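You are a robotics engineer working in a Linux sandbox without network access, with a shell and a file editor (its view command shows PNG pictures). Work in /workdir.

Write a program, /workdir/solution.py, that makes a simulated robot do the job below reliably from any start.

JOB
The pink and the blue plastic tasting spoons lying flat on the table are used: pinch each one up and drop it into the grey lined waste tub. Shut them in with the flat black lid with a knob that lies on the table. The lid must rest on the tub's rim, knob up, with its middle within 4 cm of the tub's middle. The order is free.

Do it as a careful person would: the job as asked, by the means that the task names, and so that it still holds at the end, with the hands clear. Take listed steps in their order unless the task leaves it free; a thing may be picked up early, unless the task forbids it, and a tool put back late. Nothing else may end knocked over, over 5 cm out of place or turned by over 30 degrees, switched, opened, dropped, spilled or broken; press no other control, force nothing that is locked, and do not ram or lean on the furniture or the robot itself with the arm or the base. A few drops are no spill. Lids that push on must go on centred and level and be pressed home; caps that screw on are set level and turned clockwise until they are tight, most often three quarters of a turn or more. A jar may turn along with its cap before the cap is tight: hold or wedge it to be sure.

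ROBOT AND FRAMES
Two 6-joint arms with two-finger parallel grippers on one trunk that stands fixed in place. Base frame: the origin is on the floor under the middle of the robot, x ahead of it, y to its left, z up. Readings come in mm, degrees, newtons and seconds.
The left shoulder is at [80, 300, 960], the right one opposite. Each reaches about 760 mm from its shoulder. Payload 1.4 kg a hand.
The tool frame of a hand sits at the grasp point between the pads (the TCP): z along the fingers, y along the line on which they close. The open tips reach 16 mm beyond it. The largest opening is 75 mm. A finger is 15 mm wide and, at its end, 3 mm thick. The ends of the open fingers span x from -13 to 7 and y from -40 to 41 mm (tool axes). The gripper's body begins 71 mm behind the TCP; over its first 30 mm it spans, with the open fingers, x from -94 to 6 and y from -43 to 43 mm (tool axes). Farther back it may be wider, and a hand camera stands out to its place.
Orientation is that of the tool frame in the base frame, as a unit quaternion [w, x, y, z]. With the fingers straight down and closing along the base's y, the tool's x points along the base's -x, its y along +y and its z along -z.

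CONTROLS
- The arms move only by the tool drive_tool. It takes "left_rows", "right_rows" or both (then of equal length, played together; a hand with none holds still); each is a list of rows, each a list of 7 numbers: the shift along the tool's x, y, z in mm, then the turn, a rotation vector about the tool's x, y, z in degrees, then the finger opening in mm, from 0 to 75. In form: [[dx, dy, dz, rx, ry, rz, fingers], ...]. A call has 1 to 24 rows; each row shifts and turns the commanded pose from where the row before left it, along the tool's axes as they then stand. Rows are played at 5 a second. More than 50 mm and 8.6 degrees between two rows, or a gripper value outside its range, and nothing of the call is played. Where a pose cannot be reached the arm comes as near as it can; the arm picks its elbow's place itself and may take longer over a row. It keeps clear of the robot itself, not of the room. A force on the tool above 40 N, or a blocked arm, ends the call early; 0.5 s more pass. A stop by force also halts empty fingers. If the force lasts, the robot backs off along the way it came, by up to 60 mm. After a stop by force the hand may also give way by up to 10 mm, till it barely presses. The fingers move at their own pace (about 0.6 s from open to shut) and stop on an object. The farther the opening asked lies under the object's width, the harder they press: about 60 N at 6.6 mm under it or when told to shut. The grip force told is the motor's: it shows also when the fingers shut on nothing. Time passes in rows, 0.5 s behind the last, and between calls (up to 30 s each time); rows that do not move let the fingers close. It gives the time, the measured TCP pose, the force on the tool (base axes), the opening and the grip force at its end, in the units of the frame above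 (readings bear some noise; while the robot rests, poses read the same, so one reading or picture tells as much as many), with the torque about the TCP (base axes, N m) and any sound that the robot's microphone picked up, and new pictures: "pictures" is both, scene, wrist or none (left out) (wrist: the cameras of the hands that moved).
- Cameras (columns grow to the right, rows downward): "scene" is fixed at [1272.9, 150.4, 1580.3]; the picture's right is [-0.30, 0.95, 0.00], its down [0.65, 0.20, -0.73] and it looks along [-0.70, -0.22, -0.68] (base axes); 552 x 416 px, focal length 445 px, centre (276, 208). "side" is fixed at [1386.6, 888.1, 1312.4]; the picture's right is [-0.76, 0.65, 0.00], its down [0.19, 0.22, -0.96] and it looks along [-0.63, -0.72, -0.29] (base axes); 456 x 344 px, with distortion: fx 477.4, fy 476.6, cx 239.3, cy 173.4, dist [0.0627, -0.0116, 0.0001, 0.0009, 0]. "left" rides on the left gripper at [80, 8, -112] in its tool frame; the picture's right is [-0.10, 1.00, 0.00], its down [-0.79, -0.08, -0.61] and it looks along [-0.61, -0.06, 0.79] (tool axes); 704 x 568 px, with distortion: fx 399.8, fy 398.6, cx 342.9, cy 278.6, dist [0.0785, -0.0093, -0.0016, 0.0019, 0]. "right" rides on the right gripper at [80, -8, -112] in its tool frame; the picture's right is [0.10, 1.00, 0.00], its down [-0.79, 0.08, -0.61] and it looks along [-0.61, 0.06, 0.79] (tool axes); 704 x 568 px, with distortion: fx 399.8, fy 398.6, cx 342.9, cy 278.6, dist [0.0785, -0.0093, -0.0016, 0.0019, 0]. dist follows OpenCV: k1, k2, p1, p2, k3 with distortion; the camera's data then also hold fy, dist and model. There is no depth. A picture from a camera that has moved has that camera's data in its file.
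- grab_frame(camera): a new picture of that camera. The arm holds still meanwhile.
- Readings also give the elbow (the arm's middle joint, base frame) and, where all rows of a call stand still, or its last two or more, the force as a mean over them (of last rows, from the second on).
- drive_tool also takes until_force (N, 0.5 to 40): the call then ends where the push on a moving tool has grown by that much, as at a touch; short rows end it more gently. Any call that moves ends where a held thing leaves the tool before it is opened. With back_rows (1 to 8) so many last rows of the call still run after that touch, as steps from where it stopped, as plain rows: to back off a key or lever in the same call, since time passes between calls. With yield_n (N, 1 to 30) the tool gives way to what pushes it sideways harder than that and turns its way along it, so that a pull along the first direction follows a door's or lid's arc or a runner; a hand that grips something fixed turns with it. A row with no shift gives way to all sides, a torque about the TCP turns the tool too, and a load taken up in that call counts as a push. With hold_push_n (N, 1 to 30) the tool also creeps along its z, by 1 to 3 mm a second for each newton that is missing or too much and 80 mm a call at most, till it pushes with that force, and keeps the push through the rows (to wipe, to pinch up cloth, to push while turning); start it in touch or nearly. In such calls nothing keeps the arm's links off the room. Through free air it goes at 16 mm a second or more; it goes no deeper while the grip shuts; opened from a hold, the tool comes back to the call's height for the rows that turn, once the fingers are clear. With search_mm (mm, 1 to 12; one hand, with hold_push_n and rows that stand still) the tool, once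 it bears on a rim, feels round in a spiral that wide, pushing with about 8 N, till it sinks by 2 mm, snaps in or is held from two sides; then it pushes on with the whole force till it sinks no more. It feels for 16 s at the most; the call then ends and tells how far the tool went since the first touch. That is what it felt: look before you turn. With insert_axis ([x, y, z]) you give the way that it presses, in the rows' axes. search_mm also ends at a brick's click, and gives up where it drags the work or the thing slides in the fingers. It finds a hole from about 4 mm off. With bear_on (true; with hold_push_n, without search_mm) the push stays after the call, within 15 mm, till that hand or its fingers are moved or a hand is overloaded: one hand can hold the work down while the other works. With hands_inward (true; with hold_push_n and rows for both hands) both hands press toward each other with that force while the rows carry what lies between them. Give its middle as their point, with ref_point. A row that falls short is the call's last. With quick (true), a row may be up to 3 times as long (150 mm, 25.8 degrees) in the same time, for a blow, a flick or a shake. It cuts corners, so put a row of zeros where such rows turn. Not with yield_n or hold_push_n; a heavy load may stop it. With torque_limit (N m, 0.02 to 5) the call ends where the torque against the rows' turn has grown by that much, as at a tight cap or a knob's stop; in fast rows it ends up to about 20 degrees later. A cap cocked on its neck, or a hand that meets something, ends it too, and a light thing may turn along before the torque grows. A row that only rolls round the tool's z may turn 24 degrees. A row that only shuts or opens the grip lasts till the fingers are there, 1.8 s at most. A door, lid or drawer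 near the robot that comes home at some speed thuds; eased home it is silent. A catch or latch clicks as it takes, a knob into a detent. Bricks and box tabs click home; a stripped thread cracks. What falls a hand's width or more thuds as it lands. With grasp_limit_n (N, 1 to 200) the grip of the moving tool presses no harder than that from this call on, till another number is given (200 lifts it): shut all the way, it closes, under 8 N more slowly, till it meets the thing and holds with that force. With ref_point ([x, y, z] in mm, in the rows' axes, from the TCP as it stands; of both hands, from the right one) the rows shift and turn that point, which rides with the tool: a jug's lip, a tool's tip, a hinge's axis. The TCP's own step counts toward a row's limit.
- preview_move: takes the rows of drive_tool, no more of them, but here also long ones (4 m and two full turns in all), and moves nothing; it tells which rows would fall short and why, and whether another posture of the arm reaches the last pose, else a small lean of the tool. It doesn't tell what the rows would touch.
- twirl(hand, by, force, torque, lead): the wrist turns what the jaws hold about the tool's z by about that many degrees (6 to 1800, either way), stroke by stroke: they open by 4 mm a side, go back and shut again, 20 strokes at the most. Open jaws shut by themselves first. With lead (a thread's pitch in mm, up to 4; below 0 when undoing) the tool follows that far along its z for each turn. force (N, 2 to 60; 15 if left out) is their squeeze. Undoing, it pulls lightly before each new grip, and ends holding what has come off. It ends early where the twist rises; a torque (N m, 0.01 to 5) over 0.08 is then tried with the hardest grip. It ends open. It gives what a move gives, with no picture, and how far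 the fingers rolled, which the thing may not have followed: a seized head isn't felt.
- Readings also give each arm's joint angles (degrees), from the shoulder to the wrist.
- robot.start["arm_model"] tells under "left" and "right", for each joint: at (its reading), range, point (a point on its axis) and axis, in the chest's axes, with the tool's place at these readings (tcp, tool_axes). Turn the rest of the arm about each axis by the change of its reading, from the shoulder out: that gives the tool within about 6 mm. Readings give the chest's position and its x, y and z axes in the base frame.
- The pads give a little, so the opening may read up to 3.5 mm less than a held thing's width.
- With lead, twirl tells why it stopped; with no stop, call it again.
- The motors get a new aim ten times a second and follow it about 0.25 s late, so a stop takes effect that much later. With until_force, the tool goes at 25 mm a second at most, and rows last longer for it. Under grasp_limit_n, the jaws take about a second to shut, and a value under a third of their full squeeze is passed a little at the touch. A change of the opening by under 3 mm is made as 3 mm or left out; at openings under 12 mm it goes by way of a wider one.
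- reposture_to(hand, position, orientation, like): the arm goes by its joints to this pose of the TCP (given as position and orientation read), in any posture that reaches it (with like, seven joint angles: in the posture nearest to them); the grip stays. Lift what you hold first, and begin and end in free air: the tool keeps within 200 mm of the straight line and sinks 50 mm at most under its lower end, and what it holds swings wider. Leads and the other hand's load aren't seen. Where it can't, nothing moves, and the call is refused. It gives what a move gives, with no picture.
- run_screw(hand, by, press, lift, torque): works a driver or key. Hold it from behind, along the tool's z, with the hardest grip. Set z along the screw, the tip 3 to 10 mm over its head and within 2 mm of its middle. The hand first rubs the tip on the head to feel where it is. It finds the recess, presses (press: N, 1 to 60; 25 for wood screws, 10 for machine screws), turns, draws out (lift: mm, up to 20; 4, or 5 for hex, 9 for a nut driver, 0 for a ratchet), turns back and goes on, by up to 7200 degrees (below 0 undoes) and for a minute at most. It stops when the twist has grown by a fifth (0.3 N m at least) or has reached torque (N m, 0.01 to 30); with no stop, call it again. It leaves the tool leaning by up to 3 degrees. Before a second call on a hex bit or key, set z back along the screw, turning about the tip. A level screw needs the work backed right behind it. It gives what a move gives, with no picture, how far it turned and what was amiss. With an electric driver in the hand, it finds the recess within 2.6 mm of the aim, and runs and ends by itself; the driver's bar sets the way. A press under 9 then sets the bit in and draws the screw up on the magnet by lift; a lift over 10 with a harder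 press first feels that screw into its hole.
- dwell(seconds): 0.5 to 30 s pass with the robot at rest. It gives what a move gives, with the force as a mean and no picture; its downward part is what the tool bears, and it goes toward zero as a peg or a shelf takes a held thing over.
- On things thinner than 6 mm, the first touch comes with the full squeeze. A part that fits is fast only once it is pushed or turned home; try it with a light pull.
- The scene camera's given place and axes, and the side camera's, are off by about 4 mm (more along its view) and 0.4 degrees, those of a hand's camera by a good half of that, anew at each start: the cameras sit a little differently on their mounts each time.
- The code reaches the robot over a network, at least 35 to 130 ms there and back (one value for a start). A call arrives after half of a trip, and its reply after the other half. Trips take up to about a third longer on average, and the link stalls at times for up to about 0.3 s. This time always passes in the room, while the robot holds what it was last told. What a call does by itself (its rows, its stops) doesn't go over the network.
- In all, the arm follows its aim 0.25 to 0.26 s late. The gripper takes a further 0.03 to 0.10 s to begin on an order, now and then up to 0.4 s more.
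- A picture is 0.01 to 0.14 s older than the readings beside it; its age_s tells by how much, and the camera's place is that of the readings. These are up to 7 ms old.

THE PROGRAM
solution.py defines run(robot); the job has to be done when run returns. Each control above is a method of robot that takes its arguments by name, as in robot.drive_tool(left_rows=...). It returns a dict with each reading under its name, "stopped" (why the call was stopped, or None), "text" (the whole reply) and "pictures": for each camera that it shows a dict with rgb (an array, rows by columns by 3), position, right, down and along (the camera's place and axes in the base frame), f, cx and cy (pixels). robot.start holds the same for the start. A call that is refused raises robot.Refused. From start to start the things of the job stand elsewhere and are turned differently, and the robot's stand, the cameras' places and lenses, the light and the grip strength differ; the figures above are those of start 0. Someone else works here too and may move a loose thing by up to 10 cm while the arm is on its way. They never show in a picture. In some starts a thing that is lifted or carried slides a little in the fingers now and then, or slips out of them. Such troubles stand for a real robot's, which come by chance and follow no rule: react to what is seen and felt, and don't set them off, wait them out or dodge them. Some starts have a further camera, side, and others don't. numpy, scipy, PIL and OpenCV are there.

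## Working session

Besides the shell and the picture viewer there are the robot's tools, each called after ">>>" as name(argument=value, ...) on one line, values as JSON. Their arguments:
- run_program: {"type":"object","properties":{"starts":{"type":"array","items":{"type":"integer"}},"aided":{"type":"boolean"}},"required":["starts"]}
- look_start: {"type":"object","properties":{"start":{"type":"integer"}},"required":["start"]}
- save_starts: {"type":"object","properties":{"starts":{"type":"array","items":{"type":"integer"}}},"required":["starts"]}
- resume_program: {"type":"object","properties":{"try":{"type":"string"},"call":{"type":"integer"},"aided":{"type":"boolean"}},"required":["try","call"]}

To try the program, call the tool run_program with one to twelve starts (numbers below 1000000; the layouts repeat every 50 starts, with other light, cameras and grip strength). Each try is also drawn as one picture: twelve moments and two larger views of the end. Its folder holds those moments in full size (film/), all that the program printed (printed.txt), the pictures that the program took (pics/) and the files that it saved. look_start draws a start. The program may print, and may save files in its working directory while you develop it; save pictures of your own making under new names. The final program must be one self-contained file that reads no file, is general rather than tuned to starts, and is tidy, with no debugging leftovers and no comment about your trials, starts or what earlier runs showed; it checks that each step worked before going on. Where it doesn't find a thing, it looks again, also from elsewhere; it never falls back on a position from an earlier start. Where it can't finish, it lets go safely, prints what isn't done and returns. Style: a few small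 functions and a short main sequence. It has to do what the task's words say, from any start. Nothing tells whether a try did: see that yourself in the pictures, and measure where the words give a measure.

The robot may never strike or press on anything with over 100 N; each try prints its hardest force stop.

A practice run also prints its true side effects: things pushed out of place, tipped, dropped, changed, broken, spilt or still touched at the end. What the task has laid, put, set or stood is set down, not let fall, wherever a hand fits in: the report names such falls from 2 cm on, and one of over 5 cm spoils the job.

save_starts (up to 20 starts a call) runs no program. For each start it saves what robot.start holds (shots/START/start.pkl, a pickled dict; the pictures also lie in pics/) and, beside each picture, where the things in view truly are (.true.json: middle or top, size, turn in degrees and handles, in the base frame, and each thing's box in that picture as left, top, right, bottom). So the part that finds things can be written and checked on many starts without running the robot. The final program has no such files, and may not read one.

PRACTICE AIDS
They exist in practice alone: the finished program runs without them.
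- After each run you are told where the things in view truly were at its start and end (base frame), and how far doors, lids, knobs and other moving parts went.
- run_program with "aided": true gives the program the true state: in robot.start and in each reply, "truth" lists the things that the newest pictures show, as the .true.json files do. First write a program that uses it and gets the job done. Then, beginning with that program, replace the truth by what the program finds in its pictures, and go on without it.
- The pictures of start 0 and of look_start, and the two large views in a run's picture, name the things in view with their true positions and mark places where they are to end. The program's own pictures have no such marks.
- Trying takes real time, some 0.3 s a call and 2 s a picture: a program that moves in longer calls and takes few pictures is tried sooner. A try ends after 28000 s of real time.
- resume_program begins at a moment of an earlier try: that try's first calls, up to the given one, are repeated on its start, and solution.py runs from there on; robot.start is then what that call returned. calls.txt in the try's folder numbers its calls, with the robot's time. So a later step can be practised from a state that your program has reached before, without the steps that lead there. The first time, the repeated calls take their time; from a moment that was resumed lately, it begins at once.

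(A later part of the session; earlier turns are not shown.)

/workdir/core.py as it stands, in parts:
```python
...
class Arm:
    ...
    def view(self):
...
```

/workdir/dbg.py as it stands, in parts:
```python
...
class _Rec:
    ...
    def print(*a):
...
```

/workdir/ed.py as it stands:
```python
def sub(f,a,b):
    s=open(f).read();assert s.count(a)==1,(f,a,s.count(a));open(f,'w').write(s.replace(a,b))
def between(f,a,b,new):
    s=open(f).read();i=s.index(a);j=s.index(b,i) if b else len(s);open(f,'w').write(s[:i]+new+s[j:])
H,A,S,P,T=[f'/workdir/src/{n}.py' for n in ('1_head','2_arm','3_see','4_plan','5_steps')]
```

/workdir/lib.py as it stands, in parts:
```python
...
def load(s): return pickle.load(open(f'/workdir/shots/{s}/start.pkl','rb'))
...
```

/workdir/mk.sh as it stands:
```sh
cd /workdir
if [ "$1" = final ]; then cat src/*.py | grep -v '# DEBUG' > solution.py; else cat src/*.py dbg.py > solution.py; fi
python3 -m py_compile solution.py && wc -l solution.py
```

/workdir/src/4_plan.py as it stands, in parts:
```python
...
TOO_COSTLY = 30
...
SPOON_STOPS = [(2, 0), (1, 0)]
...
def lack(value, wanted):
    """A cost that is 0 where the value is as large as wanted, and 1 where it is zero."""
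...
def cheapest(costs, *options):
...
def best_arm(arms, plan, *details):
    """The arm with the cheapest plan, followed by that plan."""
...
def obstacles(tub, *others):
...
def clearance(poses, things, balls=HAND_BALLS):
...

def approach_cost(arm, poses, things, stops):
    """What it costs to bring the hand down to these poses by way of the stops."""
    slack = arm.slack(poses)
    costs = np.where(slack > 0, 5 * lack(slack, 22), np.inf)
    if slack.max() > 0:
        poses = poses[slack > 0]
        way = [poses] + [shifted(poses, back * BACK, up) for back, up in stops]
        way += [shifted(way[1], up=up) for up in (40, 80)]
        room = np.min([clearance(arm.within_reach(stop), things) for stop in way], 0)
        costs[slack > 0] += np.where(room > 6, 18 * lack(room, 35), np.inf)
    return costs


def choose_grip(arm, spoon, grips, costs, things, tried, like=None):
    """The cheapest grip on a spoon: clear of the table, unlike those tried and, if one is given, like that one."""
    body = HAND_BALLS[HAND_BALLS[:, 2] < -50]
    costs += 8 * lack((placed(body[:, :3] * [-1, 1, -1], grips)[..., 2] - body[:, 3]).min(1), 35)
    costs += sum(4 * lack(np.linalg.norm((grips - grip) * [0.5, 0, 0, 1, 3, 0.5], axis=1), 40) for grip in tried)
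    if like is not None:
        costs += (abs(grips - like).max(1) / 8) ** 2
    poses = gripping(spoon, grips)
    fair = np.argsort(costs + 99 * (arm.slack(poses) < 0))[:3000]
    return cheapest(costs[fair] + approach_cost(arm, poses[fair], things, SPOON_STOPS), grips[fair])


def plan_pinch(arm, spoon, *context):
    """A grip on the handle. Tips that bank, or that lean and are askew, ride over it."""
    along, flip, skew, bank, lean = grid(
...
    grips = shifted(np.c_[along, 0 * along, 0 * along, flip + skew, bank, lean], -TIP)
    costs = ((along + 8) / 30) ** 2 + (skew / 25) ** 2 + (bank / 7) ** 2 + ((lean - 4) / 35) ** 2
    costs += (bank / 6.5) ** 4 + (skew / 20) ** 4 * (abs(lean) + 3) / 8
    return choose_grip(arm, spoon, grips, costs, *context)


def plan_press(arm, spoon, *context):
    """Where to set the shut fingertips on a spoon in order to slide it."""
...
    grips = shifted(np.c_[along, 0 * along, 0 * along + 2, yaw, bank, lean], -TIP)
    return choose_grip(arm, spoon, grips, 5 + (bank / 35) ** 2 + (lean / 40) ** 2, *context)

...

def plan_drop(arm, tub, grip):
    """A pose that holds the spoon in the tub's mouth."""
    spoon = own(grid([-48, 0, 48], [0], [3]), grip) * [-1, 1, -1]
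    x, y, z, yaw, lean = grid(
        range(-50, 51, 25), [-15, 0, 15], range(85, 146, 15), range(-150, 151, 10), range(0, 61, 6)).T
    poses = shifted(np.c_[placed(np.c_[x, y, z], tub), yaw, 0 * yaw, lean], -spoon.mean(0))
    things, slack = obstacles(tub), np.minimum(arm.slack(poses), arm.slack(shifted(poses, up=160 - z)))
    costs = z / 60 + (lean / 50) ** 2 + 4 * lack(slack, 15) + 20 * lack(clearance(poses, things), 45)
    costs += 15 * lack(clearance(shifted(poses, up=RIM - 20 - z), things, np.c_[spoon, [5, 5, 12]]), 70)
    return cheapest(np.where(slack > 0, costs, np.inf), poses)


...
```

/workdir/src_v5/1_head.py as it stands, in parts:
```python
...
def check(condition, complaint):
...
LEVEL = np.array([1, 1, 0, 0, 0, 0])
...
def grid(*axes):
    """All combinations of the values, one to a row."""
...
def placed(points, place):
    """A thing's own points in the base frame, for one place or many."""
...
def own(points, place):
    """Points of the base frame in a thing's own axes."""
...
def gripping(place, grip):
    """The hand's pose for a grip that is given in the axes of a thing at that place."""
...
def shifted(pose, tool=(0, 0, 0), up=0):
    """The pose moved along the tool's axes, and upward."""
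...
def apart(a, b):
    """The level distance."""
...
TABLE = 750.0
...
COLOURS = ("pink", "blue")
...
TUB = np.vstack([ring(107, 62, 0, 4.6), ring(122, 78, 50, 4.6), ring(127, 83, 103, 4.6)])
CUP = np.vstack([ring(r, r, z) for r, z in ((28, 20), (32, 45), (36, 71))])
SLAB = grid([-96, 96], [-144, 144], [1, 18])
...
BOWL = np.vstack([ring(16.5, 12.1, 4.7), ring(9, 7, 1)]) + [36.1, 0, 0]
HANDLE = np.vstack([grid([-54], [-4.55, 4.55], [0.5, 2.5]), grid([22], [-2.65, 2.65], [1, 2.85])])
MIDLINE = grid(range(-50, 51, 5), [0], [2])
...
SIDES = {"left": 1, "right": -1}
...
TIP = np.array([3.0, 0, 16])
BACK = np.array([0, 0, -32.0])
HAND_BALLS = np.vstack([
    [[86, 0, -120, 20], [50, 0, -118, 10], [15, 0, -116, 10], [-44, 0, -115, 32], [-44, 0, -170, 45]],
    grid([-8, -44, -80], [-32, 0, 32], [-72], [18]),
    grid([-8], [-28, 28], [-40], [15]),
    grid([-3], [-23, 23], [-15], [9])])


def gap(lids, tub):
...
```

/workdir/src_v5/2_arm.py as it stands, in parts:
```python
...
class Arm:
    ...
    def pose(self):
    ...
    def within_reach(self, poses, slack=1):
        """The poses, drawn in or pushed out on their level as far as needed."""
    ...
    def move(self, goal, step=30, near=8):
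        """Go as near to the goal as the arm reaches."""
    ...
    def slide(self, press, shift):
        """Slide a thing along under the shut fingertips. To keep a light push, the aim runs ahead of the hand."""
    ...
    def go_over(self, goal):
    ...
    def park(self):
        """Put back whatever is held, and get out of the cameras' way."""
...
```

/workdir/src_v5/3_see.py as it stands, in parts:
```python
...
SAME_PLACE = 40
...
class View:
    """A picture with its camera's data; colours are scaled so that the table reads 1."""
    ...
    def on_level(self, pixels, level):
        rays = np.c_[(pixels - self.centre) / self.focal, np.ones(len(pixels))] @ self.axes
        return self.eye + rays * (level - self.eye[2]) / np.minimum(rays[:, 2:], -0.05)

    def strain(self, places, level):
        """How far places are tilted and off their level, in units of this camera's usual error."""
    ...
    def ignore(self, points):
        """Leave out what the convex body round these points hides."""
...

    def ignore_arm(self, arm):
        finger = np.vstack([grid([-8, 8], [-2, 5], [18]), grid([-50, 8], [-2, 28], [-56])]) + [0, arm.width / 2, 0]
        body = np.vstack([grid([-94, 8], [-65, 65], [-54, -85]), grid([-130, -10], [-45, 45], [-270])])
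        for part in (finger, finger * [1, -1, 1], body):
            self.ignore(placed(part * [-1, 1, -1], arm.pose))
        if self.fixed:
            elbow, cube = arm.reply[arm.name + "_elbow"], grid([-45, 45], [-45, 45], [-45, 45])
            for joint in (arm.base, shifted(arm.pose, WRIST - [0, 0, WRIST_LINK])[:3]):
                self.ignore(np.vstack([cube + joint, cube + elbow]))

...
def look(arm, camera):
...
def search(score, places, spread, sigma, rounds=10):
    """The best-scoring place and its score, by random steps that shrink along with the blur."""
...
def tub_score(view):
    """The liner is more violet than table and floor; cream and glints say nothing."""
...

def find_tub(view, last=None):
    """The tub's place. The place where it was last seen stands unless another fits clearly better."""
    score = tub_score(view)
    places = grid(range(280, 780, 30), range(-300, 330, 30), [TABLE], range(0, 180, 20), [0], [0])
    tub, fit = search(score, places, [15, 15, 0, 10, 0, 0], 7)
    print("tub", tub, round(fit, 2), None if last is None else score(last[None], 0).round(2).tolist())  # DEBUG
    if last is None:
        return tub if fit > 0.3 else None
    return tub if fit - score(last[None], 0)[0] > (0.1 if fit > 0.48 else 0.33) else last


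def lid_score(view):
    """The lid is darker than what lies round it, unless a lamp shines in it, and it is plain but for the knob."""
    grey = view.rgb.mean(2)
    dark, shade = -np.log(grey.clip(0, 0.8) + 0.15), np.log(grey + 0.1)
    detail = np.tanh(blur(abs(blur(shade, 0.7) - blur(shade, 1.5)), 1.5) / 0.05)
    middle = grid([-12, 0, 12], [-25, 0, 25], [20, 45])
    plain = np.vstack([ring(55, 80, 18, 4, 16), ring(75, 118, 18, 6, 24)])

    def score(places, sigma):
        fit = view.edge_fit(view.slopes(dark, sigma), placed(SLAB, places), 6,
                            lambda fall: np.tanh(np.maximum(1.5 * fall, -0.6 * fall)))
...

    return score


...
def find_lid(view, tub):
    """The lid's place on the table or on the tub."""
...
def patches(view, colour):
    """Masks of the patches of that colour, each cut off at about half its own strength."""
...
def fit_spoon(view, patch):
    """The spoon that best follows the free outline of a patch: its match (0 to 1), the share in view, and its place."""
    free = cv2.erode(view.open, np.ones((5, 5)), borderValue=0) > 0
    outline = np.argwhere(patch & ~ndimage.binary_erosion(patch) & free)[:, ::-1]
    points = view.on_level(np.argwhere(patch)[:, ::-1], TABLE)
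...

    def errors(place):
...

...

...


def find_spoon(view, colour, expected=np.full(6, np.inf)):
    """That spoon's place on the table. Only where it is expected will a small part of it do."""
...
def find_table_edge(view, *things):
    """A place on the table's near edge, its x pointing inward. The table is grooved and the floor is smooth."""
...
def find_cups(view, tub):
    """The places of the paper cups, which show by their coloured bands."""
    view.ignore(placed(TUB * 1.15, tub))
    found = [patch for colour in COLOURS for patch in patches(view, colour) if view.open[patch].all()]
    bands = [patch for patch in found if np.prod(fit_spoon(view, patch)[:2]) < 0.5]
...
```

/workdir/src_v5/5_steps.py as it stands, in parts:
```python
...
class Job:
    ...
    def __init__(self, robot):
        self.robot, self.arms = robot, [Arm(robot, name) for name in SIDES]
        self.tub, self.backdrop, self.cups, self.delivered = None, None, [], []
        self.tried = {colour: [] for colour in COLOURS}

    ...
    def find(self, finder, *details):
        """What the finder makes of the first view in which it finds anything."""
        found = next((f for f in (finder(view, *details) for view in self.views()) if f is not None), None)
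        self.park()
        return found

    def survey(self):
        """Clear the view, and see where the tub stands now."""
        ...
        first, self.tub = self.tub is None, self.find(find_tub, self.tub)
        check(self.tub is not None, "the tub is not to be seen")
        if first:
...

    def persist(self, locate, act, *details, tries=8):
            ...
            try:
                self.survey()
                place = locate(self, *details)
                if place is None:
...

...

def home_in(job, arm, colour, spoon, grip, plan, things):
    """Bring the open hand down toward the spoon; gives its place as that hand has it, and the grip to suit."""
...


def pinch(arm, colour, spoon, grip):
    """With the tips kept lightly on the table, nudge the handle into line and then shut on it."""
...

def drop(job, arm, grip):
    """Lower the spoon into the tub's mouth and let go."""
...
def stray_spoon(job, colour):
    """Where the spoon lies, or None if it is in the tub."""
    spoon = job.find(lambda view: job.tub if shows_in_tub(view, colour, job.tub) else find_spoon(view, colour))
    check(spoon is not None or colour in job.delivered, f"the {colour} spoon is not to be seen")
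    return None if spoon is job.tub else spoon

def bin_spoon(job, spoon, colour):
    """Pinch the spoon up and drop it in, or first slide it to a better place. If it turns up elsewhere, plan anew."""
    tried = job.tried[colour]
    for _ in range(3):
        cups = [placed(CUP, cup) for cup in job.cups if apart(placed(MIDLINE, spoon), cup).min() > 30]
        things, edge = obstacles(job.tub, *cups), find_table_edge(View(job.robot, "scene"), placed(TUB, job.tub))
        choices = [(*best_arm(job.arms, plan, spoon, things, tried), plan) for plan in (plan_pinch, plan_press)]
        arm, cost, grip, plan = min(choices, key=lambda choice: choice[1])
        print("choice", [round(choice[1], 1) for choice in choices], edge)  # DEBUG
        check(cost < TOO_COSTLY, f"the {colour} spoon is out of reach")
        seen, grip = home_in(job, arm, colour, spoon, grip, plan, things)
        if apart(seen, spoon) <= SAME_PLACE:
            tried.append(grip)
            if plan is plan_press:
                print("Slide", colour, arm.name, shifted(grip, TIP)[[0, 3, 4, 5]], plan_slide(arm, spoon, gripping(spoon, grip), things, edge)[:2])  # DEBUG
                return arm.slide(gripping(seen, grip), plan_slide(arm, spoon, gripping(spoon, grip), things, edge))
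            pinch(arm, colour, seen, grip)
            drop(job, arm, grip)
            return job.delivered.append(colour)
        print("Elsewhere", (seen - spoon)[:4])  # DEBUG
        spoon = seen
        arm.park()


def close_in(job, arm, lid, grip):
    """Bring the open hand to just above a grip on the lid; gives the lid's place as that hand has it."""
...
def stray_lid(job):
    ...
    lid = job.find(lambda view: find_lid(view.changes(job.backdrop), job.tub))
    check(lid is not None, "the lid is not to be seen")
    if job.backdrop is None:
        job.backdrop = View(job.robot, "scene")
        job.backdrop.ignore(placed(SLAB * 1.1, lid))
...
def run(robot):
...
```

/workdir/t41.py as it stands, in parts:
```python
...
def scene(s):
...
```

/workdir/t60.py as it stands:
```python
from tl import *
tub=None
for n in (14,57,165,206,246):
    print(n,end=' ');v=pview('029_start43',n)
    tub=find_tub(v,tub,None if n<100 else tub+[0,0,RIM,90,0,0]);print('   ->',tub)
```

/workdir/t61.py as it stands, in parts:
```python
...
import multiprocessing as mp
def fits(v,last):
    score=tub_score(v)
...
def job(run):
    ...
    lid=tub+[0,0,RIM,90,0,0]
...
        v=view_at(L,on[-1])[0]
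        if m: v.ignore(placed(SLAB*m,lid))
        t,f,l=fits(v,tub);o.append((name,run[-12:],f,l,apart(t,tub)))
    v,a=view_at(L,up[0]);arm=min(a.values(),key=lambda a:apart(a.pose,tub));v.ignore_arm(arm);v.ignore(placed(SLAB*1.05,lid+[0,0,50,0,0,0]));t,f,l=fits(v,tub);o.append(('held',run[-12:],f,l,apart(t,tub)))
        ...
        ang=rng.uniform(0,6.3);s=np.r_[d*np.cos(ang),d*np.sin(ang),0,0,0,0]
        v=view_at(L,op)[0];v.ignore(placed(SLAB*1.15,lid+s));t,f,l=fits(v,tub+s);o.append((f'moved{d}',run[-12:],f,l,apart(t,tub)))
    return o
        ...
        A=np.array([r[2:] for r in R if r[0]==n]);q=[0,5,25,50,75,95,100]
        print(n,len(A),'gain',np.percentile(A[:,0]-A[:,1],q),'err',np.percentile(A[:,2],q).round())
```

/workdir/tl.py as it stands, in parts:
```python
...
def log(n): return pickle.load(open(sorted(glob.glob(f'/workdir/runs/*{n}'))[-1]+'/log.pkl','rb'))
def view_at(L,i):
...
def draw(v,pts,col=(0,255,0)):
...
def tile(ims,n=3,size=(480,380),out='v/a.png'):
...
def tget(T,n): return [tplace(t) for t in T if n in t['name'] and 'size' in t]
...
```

```bash
cd /workdir && python3 - <<'E'
from ed import *
between(S,"def find_tub(","def lid_score(",'''def find_tub(view, last=None, lid=None):
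    """The tub's place, perhaps under a lid. Its last place stands unless another nearby fits clearly better."""
    if lid is not None:
        view.ignore(placed(SLAB * 1.04, lid))
    outline = tub_score(view)

    def score(tubs, sigma):
        return outline(tubs, sigma) - (0 if last is None else apart(tubs, last) / 2000)

    places = grid(range(280, 780, 30), range(-300, 330, 30), [TABLE], range(0, 180, 20), [0], [0])
    tub, fit = search(score, places, [15, 15, 0, 10, 0, 0], 7)
    print("tub", tub, round(fit, 2), None if last is None else score(last[None], 0).round(2).tolist())  # DEBUG
    return tub if fit > (0.3 if last is None else score(last[None], 0)[0] + 0.12) else last


''')
sub(T,"self.tub, self.lid_set_at, self.backdrop, self.cups, self.delivered = None, None, None, [], []","self.tub, self.backdrop, self.cups, self.delivered = None, None, [], []")
sub(T,"""    job.lid_set_at = end + (job.tub - end) * LEVEL
""","")
between(T,"    def survey(","        check(self.tub",'''    def survey(self, lid=None):
        """See where the tub stands now, and the first time also the cups."""
        first, self.tub = self.tub is None, self.find(find_tub, self.tub, lid)
''')
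sub(T,"                self.survey()\n","                self.park()\n")
sub(T,'''or None if it is in the tub."""
''','''or None if it is in the tub."""
    job.survey()
''')
sub(T,'''"the lid is not to be seen")
''','''"the lid is not to be seen")
    job.survey(lid)
''')
s=open('t61.py').read()
s=s[:s.index('def fits')]+'''def fits(v,last,lid=None):
    import builtins;got=[]
    find_tub.__globals__['print']=lambda *a:got.append(a)
    find_tub(v,last,lid);a=got[-1];return a[1],a[2],(a[3] or [0])[0]
'''+s[s.index('def job'):]
s=s.replace("""    for name,m in (('raw',1.05),('ign',1.15)):
        v=view_at(L,on[-1])[0]
        if m: v.ignore(placed(SLAB*m,lid))
        t,f,l=fits(v,tub);""","""    for name,i in (('raw',op),('ign',on[-1])):
        v=view_at(L,i)[0]
        t,f,l=fits(v,tub,find_lid(v,tub));""").replace("v.ignore(placed(SLAB*1.15,lid+s));t,f,l=fits(v,tub+s)","t,f,l=fits(v,tub+s,lid+s)")
s=s.replace("        print(n,len","        __builtins__.print(n,len")
open('t61.py','w').write(s)
E
sed -i 's/None if n<100 else tub+\[0,0,RIM,90,0,0\]/None if n<100 else find_lid(v,tub)/' t60.py; python3 t60.py | grep tub; timeout 560 python3 t61.py
```

```text
14 tub [503.9 -12.3 750.   44.    0.    0. ] 0.7 None
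57 tub [503.8 -12.4 750.   44.2   0.    0. ] 0.69 [0.69]
tub [503.7 -14.7 750.  121.5   0.    0. ] 0.01 [0.0]
tub [507.9  -8.9 750.   47.1   0.    0. ] 0.07 [0.04]
tub [503.8 -12.4 750.  108.6   0.    0. ] 0.01 [-0.0]
raw 54 gain [-0.01  0.    0.    0.    0.    0.01  0.02] err [0. 0. 0. 0. 0. 1. 2.]
ign 54 gain [0.   0.   0.01 0.01 0.03 0.04 0.06] err [ 0.  1.  3.  4.  7. 11. 25.]
held 54 gain [0.   0.   0.01 0.01 0.03 0.05 0.06] err [ 0.  1.  2.  4.  5.  9. 20.]
moved45 54 gain [0.01 0.02 0.11 0.17 0.23 0.33 0.41] err [  1.   2.   3.   6.  61. 313. 351.]
moved90 54 gain [0.09 0.12 0.19 0.25 0.33 0.38 0.46] err [  0.   1.   2.   3.   5. 270. 351.]
drop 54 gain [0.   0.   0.   0.01 0.01 0.02 0.03] err [0. 0. 0. 1. 2. 3. 4.]
dropmoved 54 gain [0.09 0.23 0.29 0.33 0.37 0.54 0.7 ] err [ 0.  0.  1.  1.  2.  3. 54.]
```

```bash
cd /workdir && grep -n "def survey" -A8 src/5_steps.py && python3 - <<'E'
from ed import *
between(P,"def approach_cost(","def plan_drop(",'''def approach_cost(arm, poses, things, stops):
    """What it costs to bring the hand down to these poses by way of the stops."""
    slack = arm.slack(poses)
    costs = np.where(slack > 0, 5 * lack(slack, 22), np.inf)
    if slack.max() > 0:
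        poses = poses[slack > 0]
        way = [poses] + [shifted(poses, back * BACK, up) for back, up in stops]
        way += [shifted(way[1], up=up) for up in (40, 80)]
        room = np.min([clearance(arm.within_reach(stop), things) for stop in way], 0)
        sight = clearance(poses, things, SIGHT_LINE)
        costs[slack > 0] += np.where(room > 6, 18 * lack(room, 35), np.inf) + 30 * lack(sight, 25)
    return costs


def choose_grip(arm, spoon, grips, costs, things, tried=(), like=None, shift=None):
    """The cheapest grip on a spoon: unlike those tried, perhaps like a given one, perhaps with room for a shift."""
    body = HAND_BALLS[HAND_BALLS[:, 2] < -50]
    costs += 8 * lack((placed(body[:, :3] * [-1, 1, -1], grips)[..., 2] - body[:, 3]).min(1), 35)
    costs += sum(4 * lack(np.linalg.norm((grips - grip) * [0.5, 0, 0, 1, 3, 0.5], axis=1), 40) for grip in tried)
    if like is not None:
        costs += (abs(grips - like).max(1) / 8) ** 2
    poses = gripping(spoon, grips)
    if shift is not None:
        way = np.linspace(poses + shift / 4, poses + shift, 4)
        costs += np.max([18 * lack(clearance(on, things), 25) + 4 * lack(arm.slack(on), 12) for on in way], 0)
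    fair = np.argsort(costs + 99 * (arm.slack(poses) < 0))[:3000]
    return cheapest(costs[fair] + approach_cost(arm, poses[fair], things, SPOON_STOPS), grips[fair])


def plan_pinch(arm, spoon, *context):
    """A grip on the handle. Tips that bank, or that lean and are askew, ride over it."""
    along, flip, skew, bank, lean = grid(
        [-36, -24, -10, 6], [0, 180], range(-42, 43, 7), range(-12, 13, 3), range(-24, 49, 4)).T
    grips = shifted(np.c_[along, 0 * along, 0 * along, flip + skew, bank, lean], -TIP)
    costs = ((along + 8) / 30) ** 2 + (skew / 25) ** 2 + (bank / 7) ** 2 + ((lean - 4) / 35) ** 2
    costs += (bank / 6.5) ** 4 + (skew / 20) ** 4 * (abs(lean) + 3) / 8
    return choose_grip(arm, spoon, grips, costs, *context)


def plan_press(arm, spoon, *context):
    """Where to set the shut fingertips on a spoon in order to slide it."""
    along, yaw, bank, lean = grid([-36, -10, 36], range(-180, 180, 15), range(-54, 55, 6), range(0, 49, 6)).T
    grips = shifted(np.c_[along, 0 * along, 0 * along + 2, yaw, bank, lean], -TIP)
    return choose_grip(arm, spoon, grips, 3 + (bank / 35) ** 2 + (lean / 40) ** 2, *context)


def plan_slide(arm, spoon, things, edge):
    """A shift after which a plain pinch takes the spoon, clear of other things and of the table's edge."""
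    shifts = grid(range(-180, 181, 20), range(-180, 181, 20), *[[0]] * 4)
    plain = shifted(grid([-10], [0], [0], [0, 180], [0], range(-12, 37, 12)), -TIP)
    pinches = [approach_cost(arm, gripping(spoon + shifts, grip), things, SPOON_STOPS) for grip in plain]
    costs = np.min(pinches, 0).clip(0, 6) + (apart(spoon + shifts, arm.base) - 530).clip(0) / 30
    costs += np.linalg.norm(shifts, axis=1) / 70 + 50 * lack(own((spoon + shifts)[:, :3], edge)[:, 0], 80)
    for part in np.linspace(shifts / 3, shifts, 3):
        costs += 6 * lack(clearance(spoon + part, things, np.insert(MIDLINE, 3, 10, axis=1)), 80)
    return cheapest(np.where(np.linalg.norm(shifts, axis=1) > 50, costs, np.inf), shifts)


''')
sub(H,'''    grid([-3], [-23, 23], [-15], [9])])
''','''    grid([-3], [-23, 23], [-15], [9])])
SIGHT_LINE = np.linspace([20, 0, -25, 0], [60, 0, -125, 0], 8)
''')
between(T,"def home_in(","def pinch(",'''def home_in(arm, colour, spoon, grip, plan, things):
    """Bring the open hand down toward the spoon; gives its place as that hand has it, and the grip to suit."""
    arm.opening, seen = 45, spoon
    arm.go_over(shifted(gripping(spoon, grip), 2 * BACK))
    for back, up in SPOON_STOPS:
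        arm.move(shifted(gripping(seen, grip), back * BACK, up), near=5)
        seen = find_spoon(look(arm, arm.name), colour, spoon)
        check(seen is not None, f"the {colour} spoon is not where it was seen")
        if apart(seen, spoon) > SAME_PLACE:
            break
        cost, grip = plan(arm, seen, cKDTree(things.data + (seen - spoon)[:3]), [], grip)
        check(cost < TOO_COSTLY, f"the {colour} spoon is out of reach")
    return seen, grip


''')
between(T,"def bin_spoon(","def close_in(",'''def bin_spoon(job, spoon, colour):
    """Pinch the spoon up and drop it in, or first slide it to a better place. If it turns up elsewhere, plan anew."""
    tried, edge = job.tried[colour], find_table_edge(View(job.robot, "scene"), placed(TUB, job.tub))
    for _ in range(3):
        cups = [placed(CUP, cup) for cup in job.cups if apart(placed(MIDLINE, spoon), cup).min() > 30]
        things = obstacles(job.tub, *cups)
        arm, cost, grip, shift = plan_spoon(job.arms, spoon, things, tried, edge)
        check(cost < TOO_COSTLY, f"the {colour} spoon is out of reach")
        tried.append(grip)
        seen, grip = home_in(arm, colour, spoon, grip, plan_pinch if shift is None else plan_press, things)
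        if apart(seen, spoon) <= SAME_PLACE:
            if shift is not None:
                print("Slide", colour, arm.name, shifted(grip, TIP)[[0, 3, 4, 5]], shift[:2])  # DEBUG
                return arm.slide(gripping(seen, grip), shift)
            pinch(arm, colour, seen, grip)
            drop(job, arm, grip)
            return job.delivered.append(colour)
        print("Elsewhere", (seen - spoon)[:4])  # DEBUG
        spoon = seen
        arm.park()


''')
sub(P,"def plan_drop(",'''def plan_spoon(arms, spoon, things, tried, edge):
    """Arm, cost and grip for a pinch; or, where that is much harder, for a slide, with its shift."""
    _, effort, shift = best_arm(arms, plan_slide, spoon, things, edge)
    pinching = best_arm(arms, plan_pinch, spoon, things, tried)
    pressing = best_arm(arms, plan_press, spoon, things, tried, None, shift)
    print("choice", np.round([pinching[1], pressing[1], effort], 1), shift[:2])  # DEBUG
    return (*pinching, None) if pinching[1] < pressing[1] + effort / 2 else (*pressing, shift)


def plan_drop(''')
E
cat > t63.py <<'E'
from tl import *
from t41 import scene
import builtins,multiprocessing as mp
got=[];plan_spoon.__globals__['print']=lambda *a:got.append(a)
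def show(arms,sp,things,e):
    t=time.time();a,c,g,s=plan_spoon(arms,sp,things,[],e)
    return c,f"{sp[[0,1,3]].round()} {got[-1][1]} {got[-1][2]} {'slide' if s is not None else 'pinch'} {a.name} {shifted(g,TIP)[[0,3,4,5]].round()} after {best_arm(arms,plan_pinch,sp+np.r_[got[-1][2],0,0,0,0],things)[1]:.1f} t={time.time()-t:.0f}"
arms=scene(0)[0]
C=[([645,138,140],[436,39,0],[[655,440],[655,540]],[350,0]),([596,125,138],[436,39,0],[[655,440],[655,540]],[350,0]),([720,270,44],[436,39,0],[[655,440],[655,540]],[350,0]),
([783,312,-131],[538,41,0],[[755,440],[755,540]],[400,0]),([783,312,90],[538,41,0],[[755,440],[755,540]],[400,0]),([705,234,-127],[485,8,45],[[364,350]],[250,45]),([621,195,-123],[485,8,45],[[364,350]],[250,45]),
([378,21,-129],[477,-21,45],[[329,385]],[270,45]),([459,84,-138],[490,-50,45],[[364,350]],[280,45]),([700,40,90],[436,39,0],[[655,440]],[350,0]),([700,40,0],[436,39,0],[[655,440]],[350,0]),([380,330,45],[477,-21,45],[[329,385],[258,456]],[270,45])]
def job(c):
    sp,tub,cups,e=c;f=lambda v:np.array([v[0],v[1],750,v[2],0,0.])
    return show(arms,f(sp),obstacles(f(tub),*[CUP+[*c,750] for c in cups]),f([e[0],0,e[1]]))[1]
if __name__=='__main__':
    for r in mp.Pool(2).map(job,C): builtins.print(r)
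E
python3 t63.py; python3 t41.py | head -8
```

```text
32:    def survey(self, lid=None):
33-        """See where the tub stands now, and the first time also the cups."""
34-        first, self.tub = self.tub is None, self.find(find_tub, self.tub, lid)
35-        check(self.tub is not None, "the tub is not to be seen")
36-        if first:
37-            self.cups = self.find(find_cups, self.tub) or []
38-
39-    def persist(self, locate, act, *details, tries=8):
40-        """Look and act by turns; true once the look finds nothing left to do."""
[645. 138. 140.] [0.8 3.5 1.4] [-60.  60.] pinch left [-10. 180.   0.  36.] after 0.2 t=3
[596. 125. 138.] [9.3 3.7 1.3] [-20.  80.] slide left [  36. -120.  -30.    0.] after 0.1 t=4
[720. 270.  44.] [5.6 3.7 2. ] [-140.    0.] slide left [ -36. -135.   30.    0.] after 0.1 t=2
[ 783.  312. -131.] [inf 5.1 3.3] [-180.  -20.] slide left [36. 30. 42.  0.] after 0.3 t=2
[783. 312.  90.] [inf 8.3 9.3] [-180.  -60.] slide left [ -10. -135.   42.   42.] after 0.7 t=3
[ 705.  234. -127.] [23.   3.8  2.1] [-120.   80.] slide left [36. 45. 24. 18.] after 0.1 t=2
[ 621.  195. -123.] [10.1  3.4  1.6] [-60.  80.] slide left [-10. 120.   0.  24.] after 0.0 t=3
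[ 378.   21. -129.] [inf 5.3 2. ] [-80.  80.] slide right [ -36. -150.  -36.    0.] after 0.0 t=5
[ 459.   84. -138.] [2.6 3.5 1.1] [-40.  40.] pinch left [-36. 194.  -3. -20.] after 0.0 t=5
[700.  40.  90.] [89.3  9.2  3.3] [-120.  180.] slide left [  36. -150.   18.   42.] after 0.3 t=3
[700.  40.   0.] [58.9 18.4  3.7] [-120.  180.] slide left [-36. -30. -36.  48.] after 0.1 t=3
[380. 330.  45.] [2.3 3.  1.2] [ 40. -40.] pinch left [-36.   7.   3.  36.] after 0.0 t=4
2 [213.  66.] 176 left 8.0 [-24. 166.  -6.  36.] clear 26 slack 15
4 [  5. 134.] -13 left 5.1 [-36.  14.  -6.   0.] clear 22 slack 54
18 [316. 195.] -43 left 4.0 [-36.   7.   3.  44.] clear 45 slack 22
10 [171. 173.] 108 left 2.8 [  6. 187.   3.  40.] clear 69 slack 12
10 [-30. 144.] -26 left 2.3 [-36.   0.  -3.  40.] clear 33 slack 32
6 [ 86. 162.] -80 left 2.0 [-36. -14.   0.   8.] clear 29 slack 56
3 [261. 119.] 175 left 1.4 [  6. 180.   0.  40.] clear 45 slack 22
4 [-185.  278.] -21 left 1.1 [  6.   0.   0. -20.] clear 30 slack 36
```

```bash
cd /workdir && sed -i 's|grips, 3 + (bank / 35)|grips, 5 + (bank / 35)|' src/4_plan.py && head -32 runs/030_start45/trace.txt | grep -E "grab|tub" | cut -c1-80; cat > t64.py <<'E'
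from tl import *
L=log('030_start45');ims=[];tub=None
for i,(n,k,r) in enumerate(L[:22]):
    if n=='grab_frame':
        v,a=view_at(L,i)
        if k['camera'] in SIDES: v.ignore_arm(a)
        if tub is None: tub=find_tub(v);continue
        c=find_cups(v,tub);print(i,k,c and [x[:2] for x in c])
        for x in c or []: draw(v,placed(CUP,x))
        ims.append(v.im)
tile(ims[:3])
E
python3 t64.py
```

```text
10 grab_frame scene TRUE spoon [633.0, 260.0, 752.0] 44.0 0; TRUE e tub [436.0, 
  # tub [446.1  45.5 750.   -0.6   0.    0. ] 0.67 None
11 grab_frame scene
12 grab_frame side
14 grab_frame left
16 grab_frame scene
17 grab_frame scene
20 grab_frame left
26 grab_frame scene TRUE spoon [585.0, 283.0, 752.0] 50.0 0;
  # tub [446.1  45.4 750.  180.    0.    0. ] 0.66 [0.65]
tub [446.1  45.5 750.   -0.6   0.    0. ] 0.67 None
11 {'camera': 'scene'} None
12 {'camera': 'side'} None
14 {'camera': 'left'} [array([564.8, 237. ])]
16 {'camera': 'scene'} None
17 {'camera': 'scene'} None
20 {'camera': 'left'} None
```

View /workdir/v/a.png

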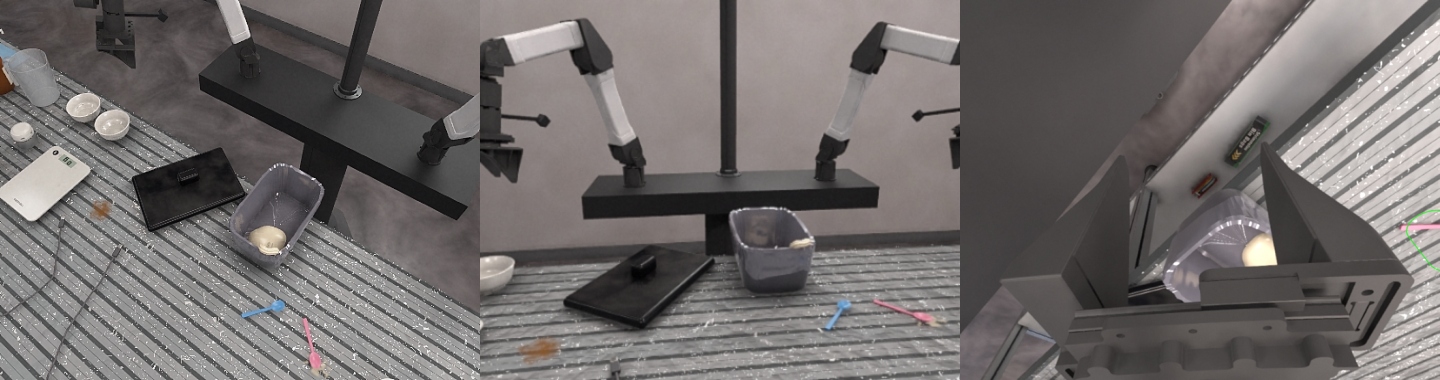

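```bash
cd /workdir && python3 - <<'E'
from ed import *
sub(S,'''    def ignore_arm(self''','''    def free(self):
        """True away from the picture's border and from what is left out."""
        return cv2.erode(self.open, np.ones((5, 5)), borderValue=0) > 0

    def ignore_arm(self''')
sub(S,"    free = cv2.erode(view.open, np.ones((5, 5)), borderValue=0) > 0\n","    free = view.free()\n")
sub(S,"if view.open[patch].all()]","if view.free()[patch].all()]")
E
cat > t65.py <<'E'
from tl import *
import multiprocessing as mp,builtins
find_tub.__globals__['print']=lambda *a:None
def job(run):
    L=pickle.load(open(run+'/log.pkl','rb'));o=[];T=sum([r.get('truth') or [] for n,k,r in L],[])
    if not T: return o
    cups=np.unique(np.array(tget(T,'striped'))[:,:2],axis=0);tub=None;done=set()
    for i,(n,k,r) in enumerate(L):
        if n!='grab_frame': continue
        cam=k['camera']
        if cam in done: continue
        v,a=view_at(L,i)
        if cam in SIDES:
            if a.pose[2]<960: continue
            v.ignore_arm(a)
        else: done.add(cam)
        if tub is None: tub=find_tub(v)
        c=find_cups(v,tub) or []
        o.append((run[5:],i,cam,[(int(apart(cups,x).min()),*x[:2].astype(int).tolist()) for x in c]))
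    return o
if __name__=='__main__':
    runs=sorted(glob.glob('runs/01[5-9]_*')+glob.glob('runs/02[0128]_*')+glob.glob('runs/030_*'));runs=[r for r in runs if os.path.exists(r+'/log.pkl')]
    R=sum(mp.Pool(2).map(job,runs),[])
    for cam in ('scene','side','left','right'):
        Q=[r for r in R if r[2]==cam];builtins.print(cam,len(Q),'with cups',sum(bool(r[3]) for r in Q))
    for r in R:
        if any(c[0]>55 for c in r[3]): builtins.print(r)
E
timeout 560 python3 t65.py | head -40
```

```text
scene 63 with cups 57
side 23 with cups 11
left 68 with cups 8
right 18 with cups 2
('019_start56', 57, 'side', [(17, 229, 437), (889, 289, -539)])
('019_start56', 59, 'left', [(152, 416, 261)])
('019_start56', 67, 'left', [(151, 416, 261)])
('019_start75', 9, 'scene', [(4, 262, 386), (699, 507, -361), (4, 332, 312)])
('021_start75', 9, 'scene', [(4, 262, 386), (699, 506, -361), (4, 332, 312)])
('022_start150', 47, 'left', [(142, 471, 256)])
('028_start75', 9, 'scene', [(4, 262, 386), (699, 506, -361), (4, 332, 312)])
('030_start95', 17, 'left', [(457, 306, 142)])
```

```bash
cd /workdir && cat > t64.py <<'E'
from tl import *
ims=[]
for run,i in (('019_start56',59),('022_start150',47),('030_start95',17)):
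    L=log(run);tub=find_tub(view_at(L,[j for j,x in enumerate(L) if x[0]=='grab_frame'][0])[0])
    v,a=view_at(L,i);v.ignore_arm(a)
    for x in find_cups(v,tub): draw(v,placed(CUP,x))
    print([(c,int(p.sum()),np.round(fit_spoon(v,p)[:2],2).tolist()) for c in COLOURS for p in patches(v,c)])
    ims.append(v.im)
tile(ims)
E
python3 t64.py | grep -v tub
```

```text
[('blue', 458, [0.22, 0.76]), ('blue', 1734, [0.44, 1.0]), ('blue', 375, [0.0, 0.04])]
[('pink', 271, [0.0, 0.0]), ('blue', 2510, [0.43, 1.0])]
[('pink', 607, [-0.0, 0.0]), ('blue', 84, [0.08, 0.33])]
```

View /workdir/v/a.png

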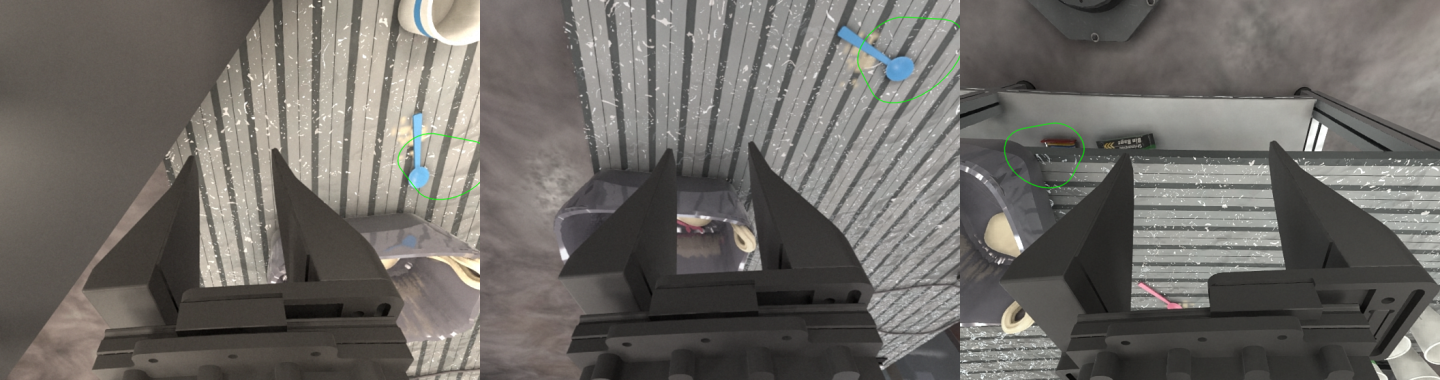

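```bash
cd /workdir && cat > t66.py <<'E'
from tl import *
ims=[]
for run,i in (('019_start56',59),('022_start150',47),('027_start86',66)):
    L=log(run);v,a=view_at(L,i);v.ignore_arm(a)
    p=max(patches(v,'blue'),key=np.sum);m,s,pl=fit_spoon(v,p);print(round(m,2),pl,v.strain(pl,TABLE),tget(L[i][2]['truth'],'spoon'),a.pose,L[i][2]['pictures']['left'].get('age_s'))
    for part in (BOWL,HANDLE): draw(v,placed(part,pl))
    v.im[p&~ndimage.binary_erosion(p)]=(0,0,255)
    y,x=np.argwhere(p).mean(0).astype(int);ims.append(cv2.copyMakeBorder(v.im,95,95,120,120,0)[y:y+190,x:x+240])
tile(ims)
E
python3 t66.py
```

```text
0.44 [422.9 263.5 753.7 319.9   0.8   0.8] [-0.2 -0.4 -0. ] [array([500.,  53., 754.,   5.,   0.,   0.]), array([428., 248., 750., -35.,   0.,   0.]), array([362., 496., 750., -40.,   0.,   0.])] [191.  166.9 981.1 -44.9   0.   -9.6] 0.034
0.43 [478.3 254.8 749.7  18.    1.5  -0.2] [ 0.   0.2 -0.4] [array([543., -88., 754.,  17.,   0.,   0.]), array([477., 272., 750.,  26.,   0.,   0.]), array([433., 496., 750., -40.,   0.,   0.])] [353.1 115.7 982.4 -32.3   0.5   5.1] 0.044
0.65 [622.7 237.1 752.3 315.3   0.8   0.4] [-0.3 -0.2 -0.1] [array([ 455.,   93.,  750., -134.,    0.,    0.]), array([603., 276., 750., -42.,   0.,   0.]), array([433., 496., 750., -40.,   0.,   0.])] [354.  116.5 981.1 -32.4   0.6   5. ] 0.048
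```

View /workdir/v/a.png

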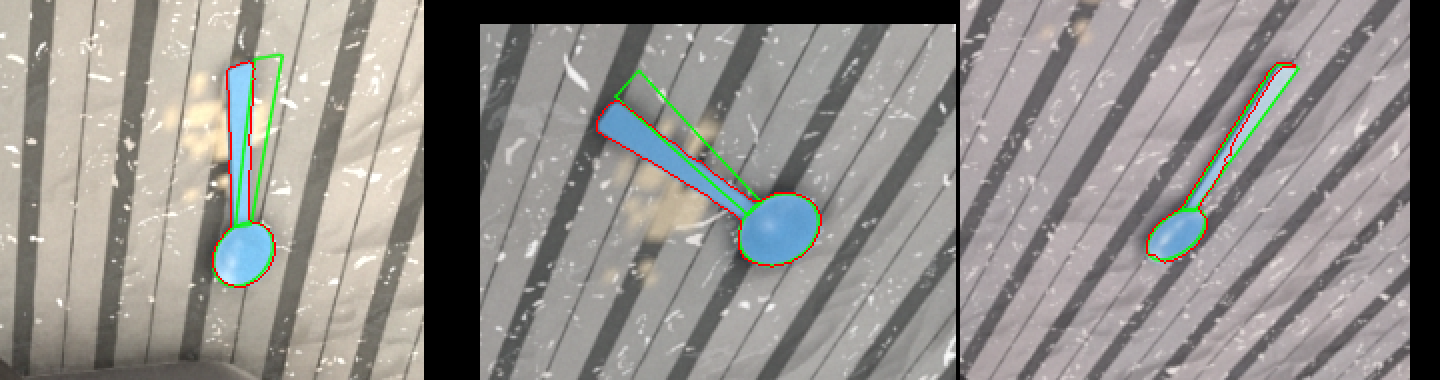

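```bash
cd /workdir && cat > t67.py <<'E'
from tl import *
import multiprocessing as mp
def job(run):
    L=pickle.load(open(run+'/log.pkl','rb'));o=[]
    for i,(n,k,r) in enumerate(L):
        if n!='grab_frame' or not r.get('truth') or k['camera']!='left': continue
        v,a=view_at(L,i);v.ignore_arm(a)
        if a.pose[2]<780: continue
        sp=[q for q in tget(r['truth'],'spoon') if q[2]<751]
        for c in COLOURS:
            for p in patches(v,c):
                if p.sum()<500: continue
                m,s,pl=fit_spoon(v,p);d=min([apart(pl,q) for q in sp],default=999)
                if d<60 and s>.3: o.append((run[-12:],i,c,round(float(m),2),round(float(s),2),int(d)))
    return o
if __name__=='__main__':
    runs=[r for r in sorted(glob.glob('runs/019_*')+glob.glob('runs/02[01278]_*')) if os.path.exists(r+'/log.pkl')]
    R=sum(mp.Pool(2).map(job,runs),[]);m=np.array([r[3] for r in R]);print(len(R),(m<.73).sum(),np.percentile(m,[5,25,50]).tolist())
    print([r for r in R if r[3]<.73][:24])
E
timeout 280 python3 t67.py | head -1; python3 - <<'E'
from ed import *
sub(S,"""        rays = np.c_[(pixels - self.centre) / self.focal, np.ones(len(pixels))] @ self.axes
""","""        flat = cv2.undistortPoints(((pixels - self.centre) / self.focal)[:, None], np.eye(3), self.lens)[:, 0]
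        rays = np.c_[flat, np.ones(len(flat))] @ self.axes
""")
E
timeout 280 python3 t67.py
```

```text
342 16 [0.7705000000000001, 0.91, 0.93]
341 4 [0.88, 0.91, 0.93]
[('/027_start86', 66, 'blue', 0.65, 1.0, 43), ('/027_start86', 87, 'blue', 0.62, 1.0, 42), ('/027_start86', 108, 'blue', 0.65, 1.0, 43), ('/027_start86', 145, 'blue', 0.63, 1.0, 43)]
```

```bash
cd /workdir && sh mk.sh; awk 'length>120' src/*.py | grep -v DEBUG
```

```text
1027 solution.py
```

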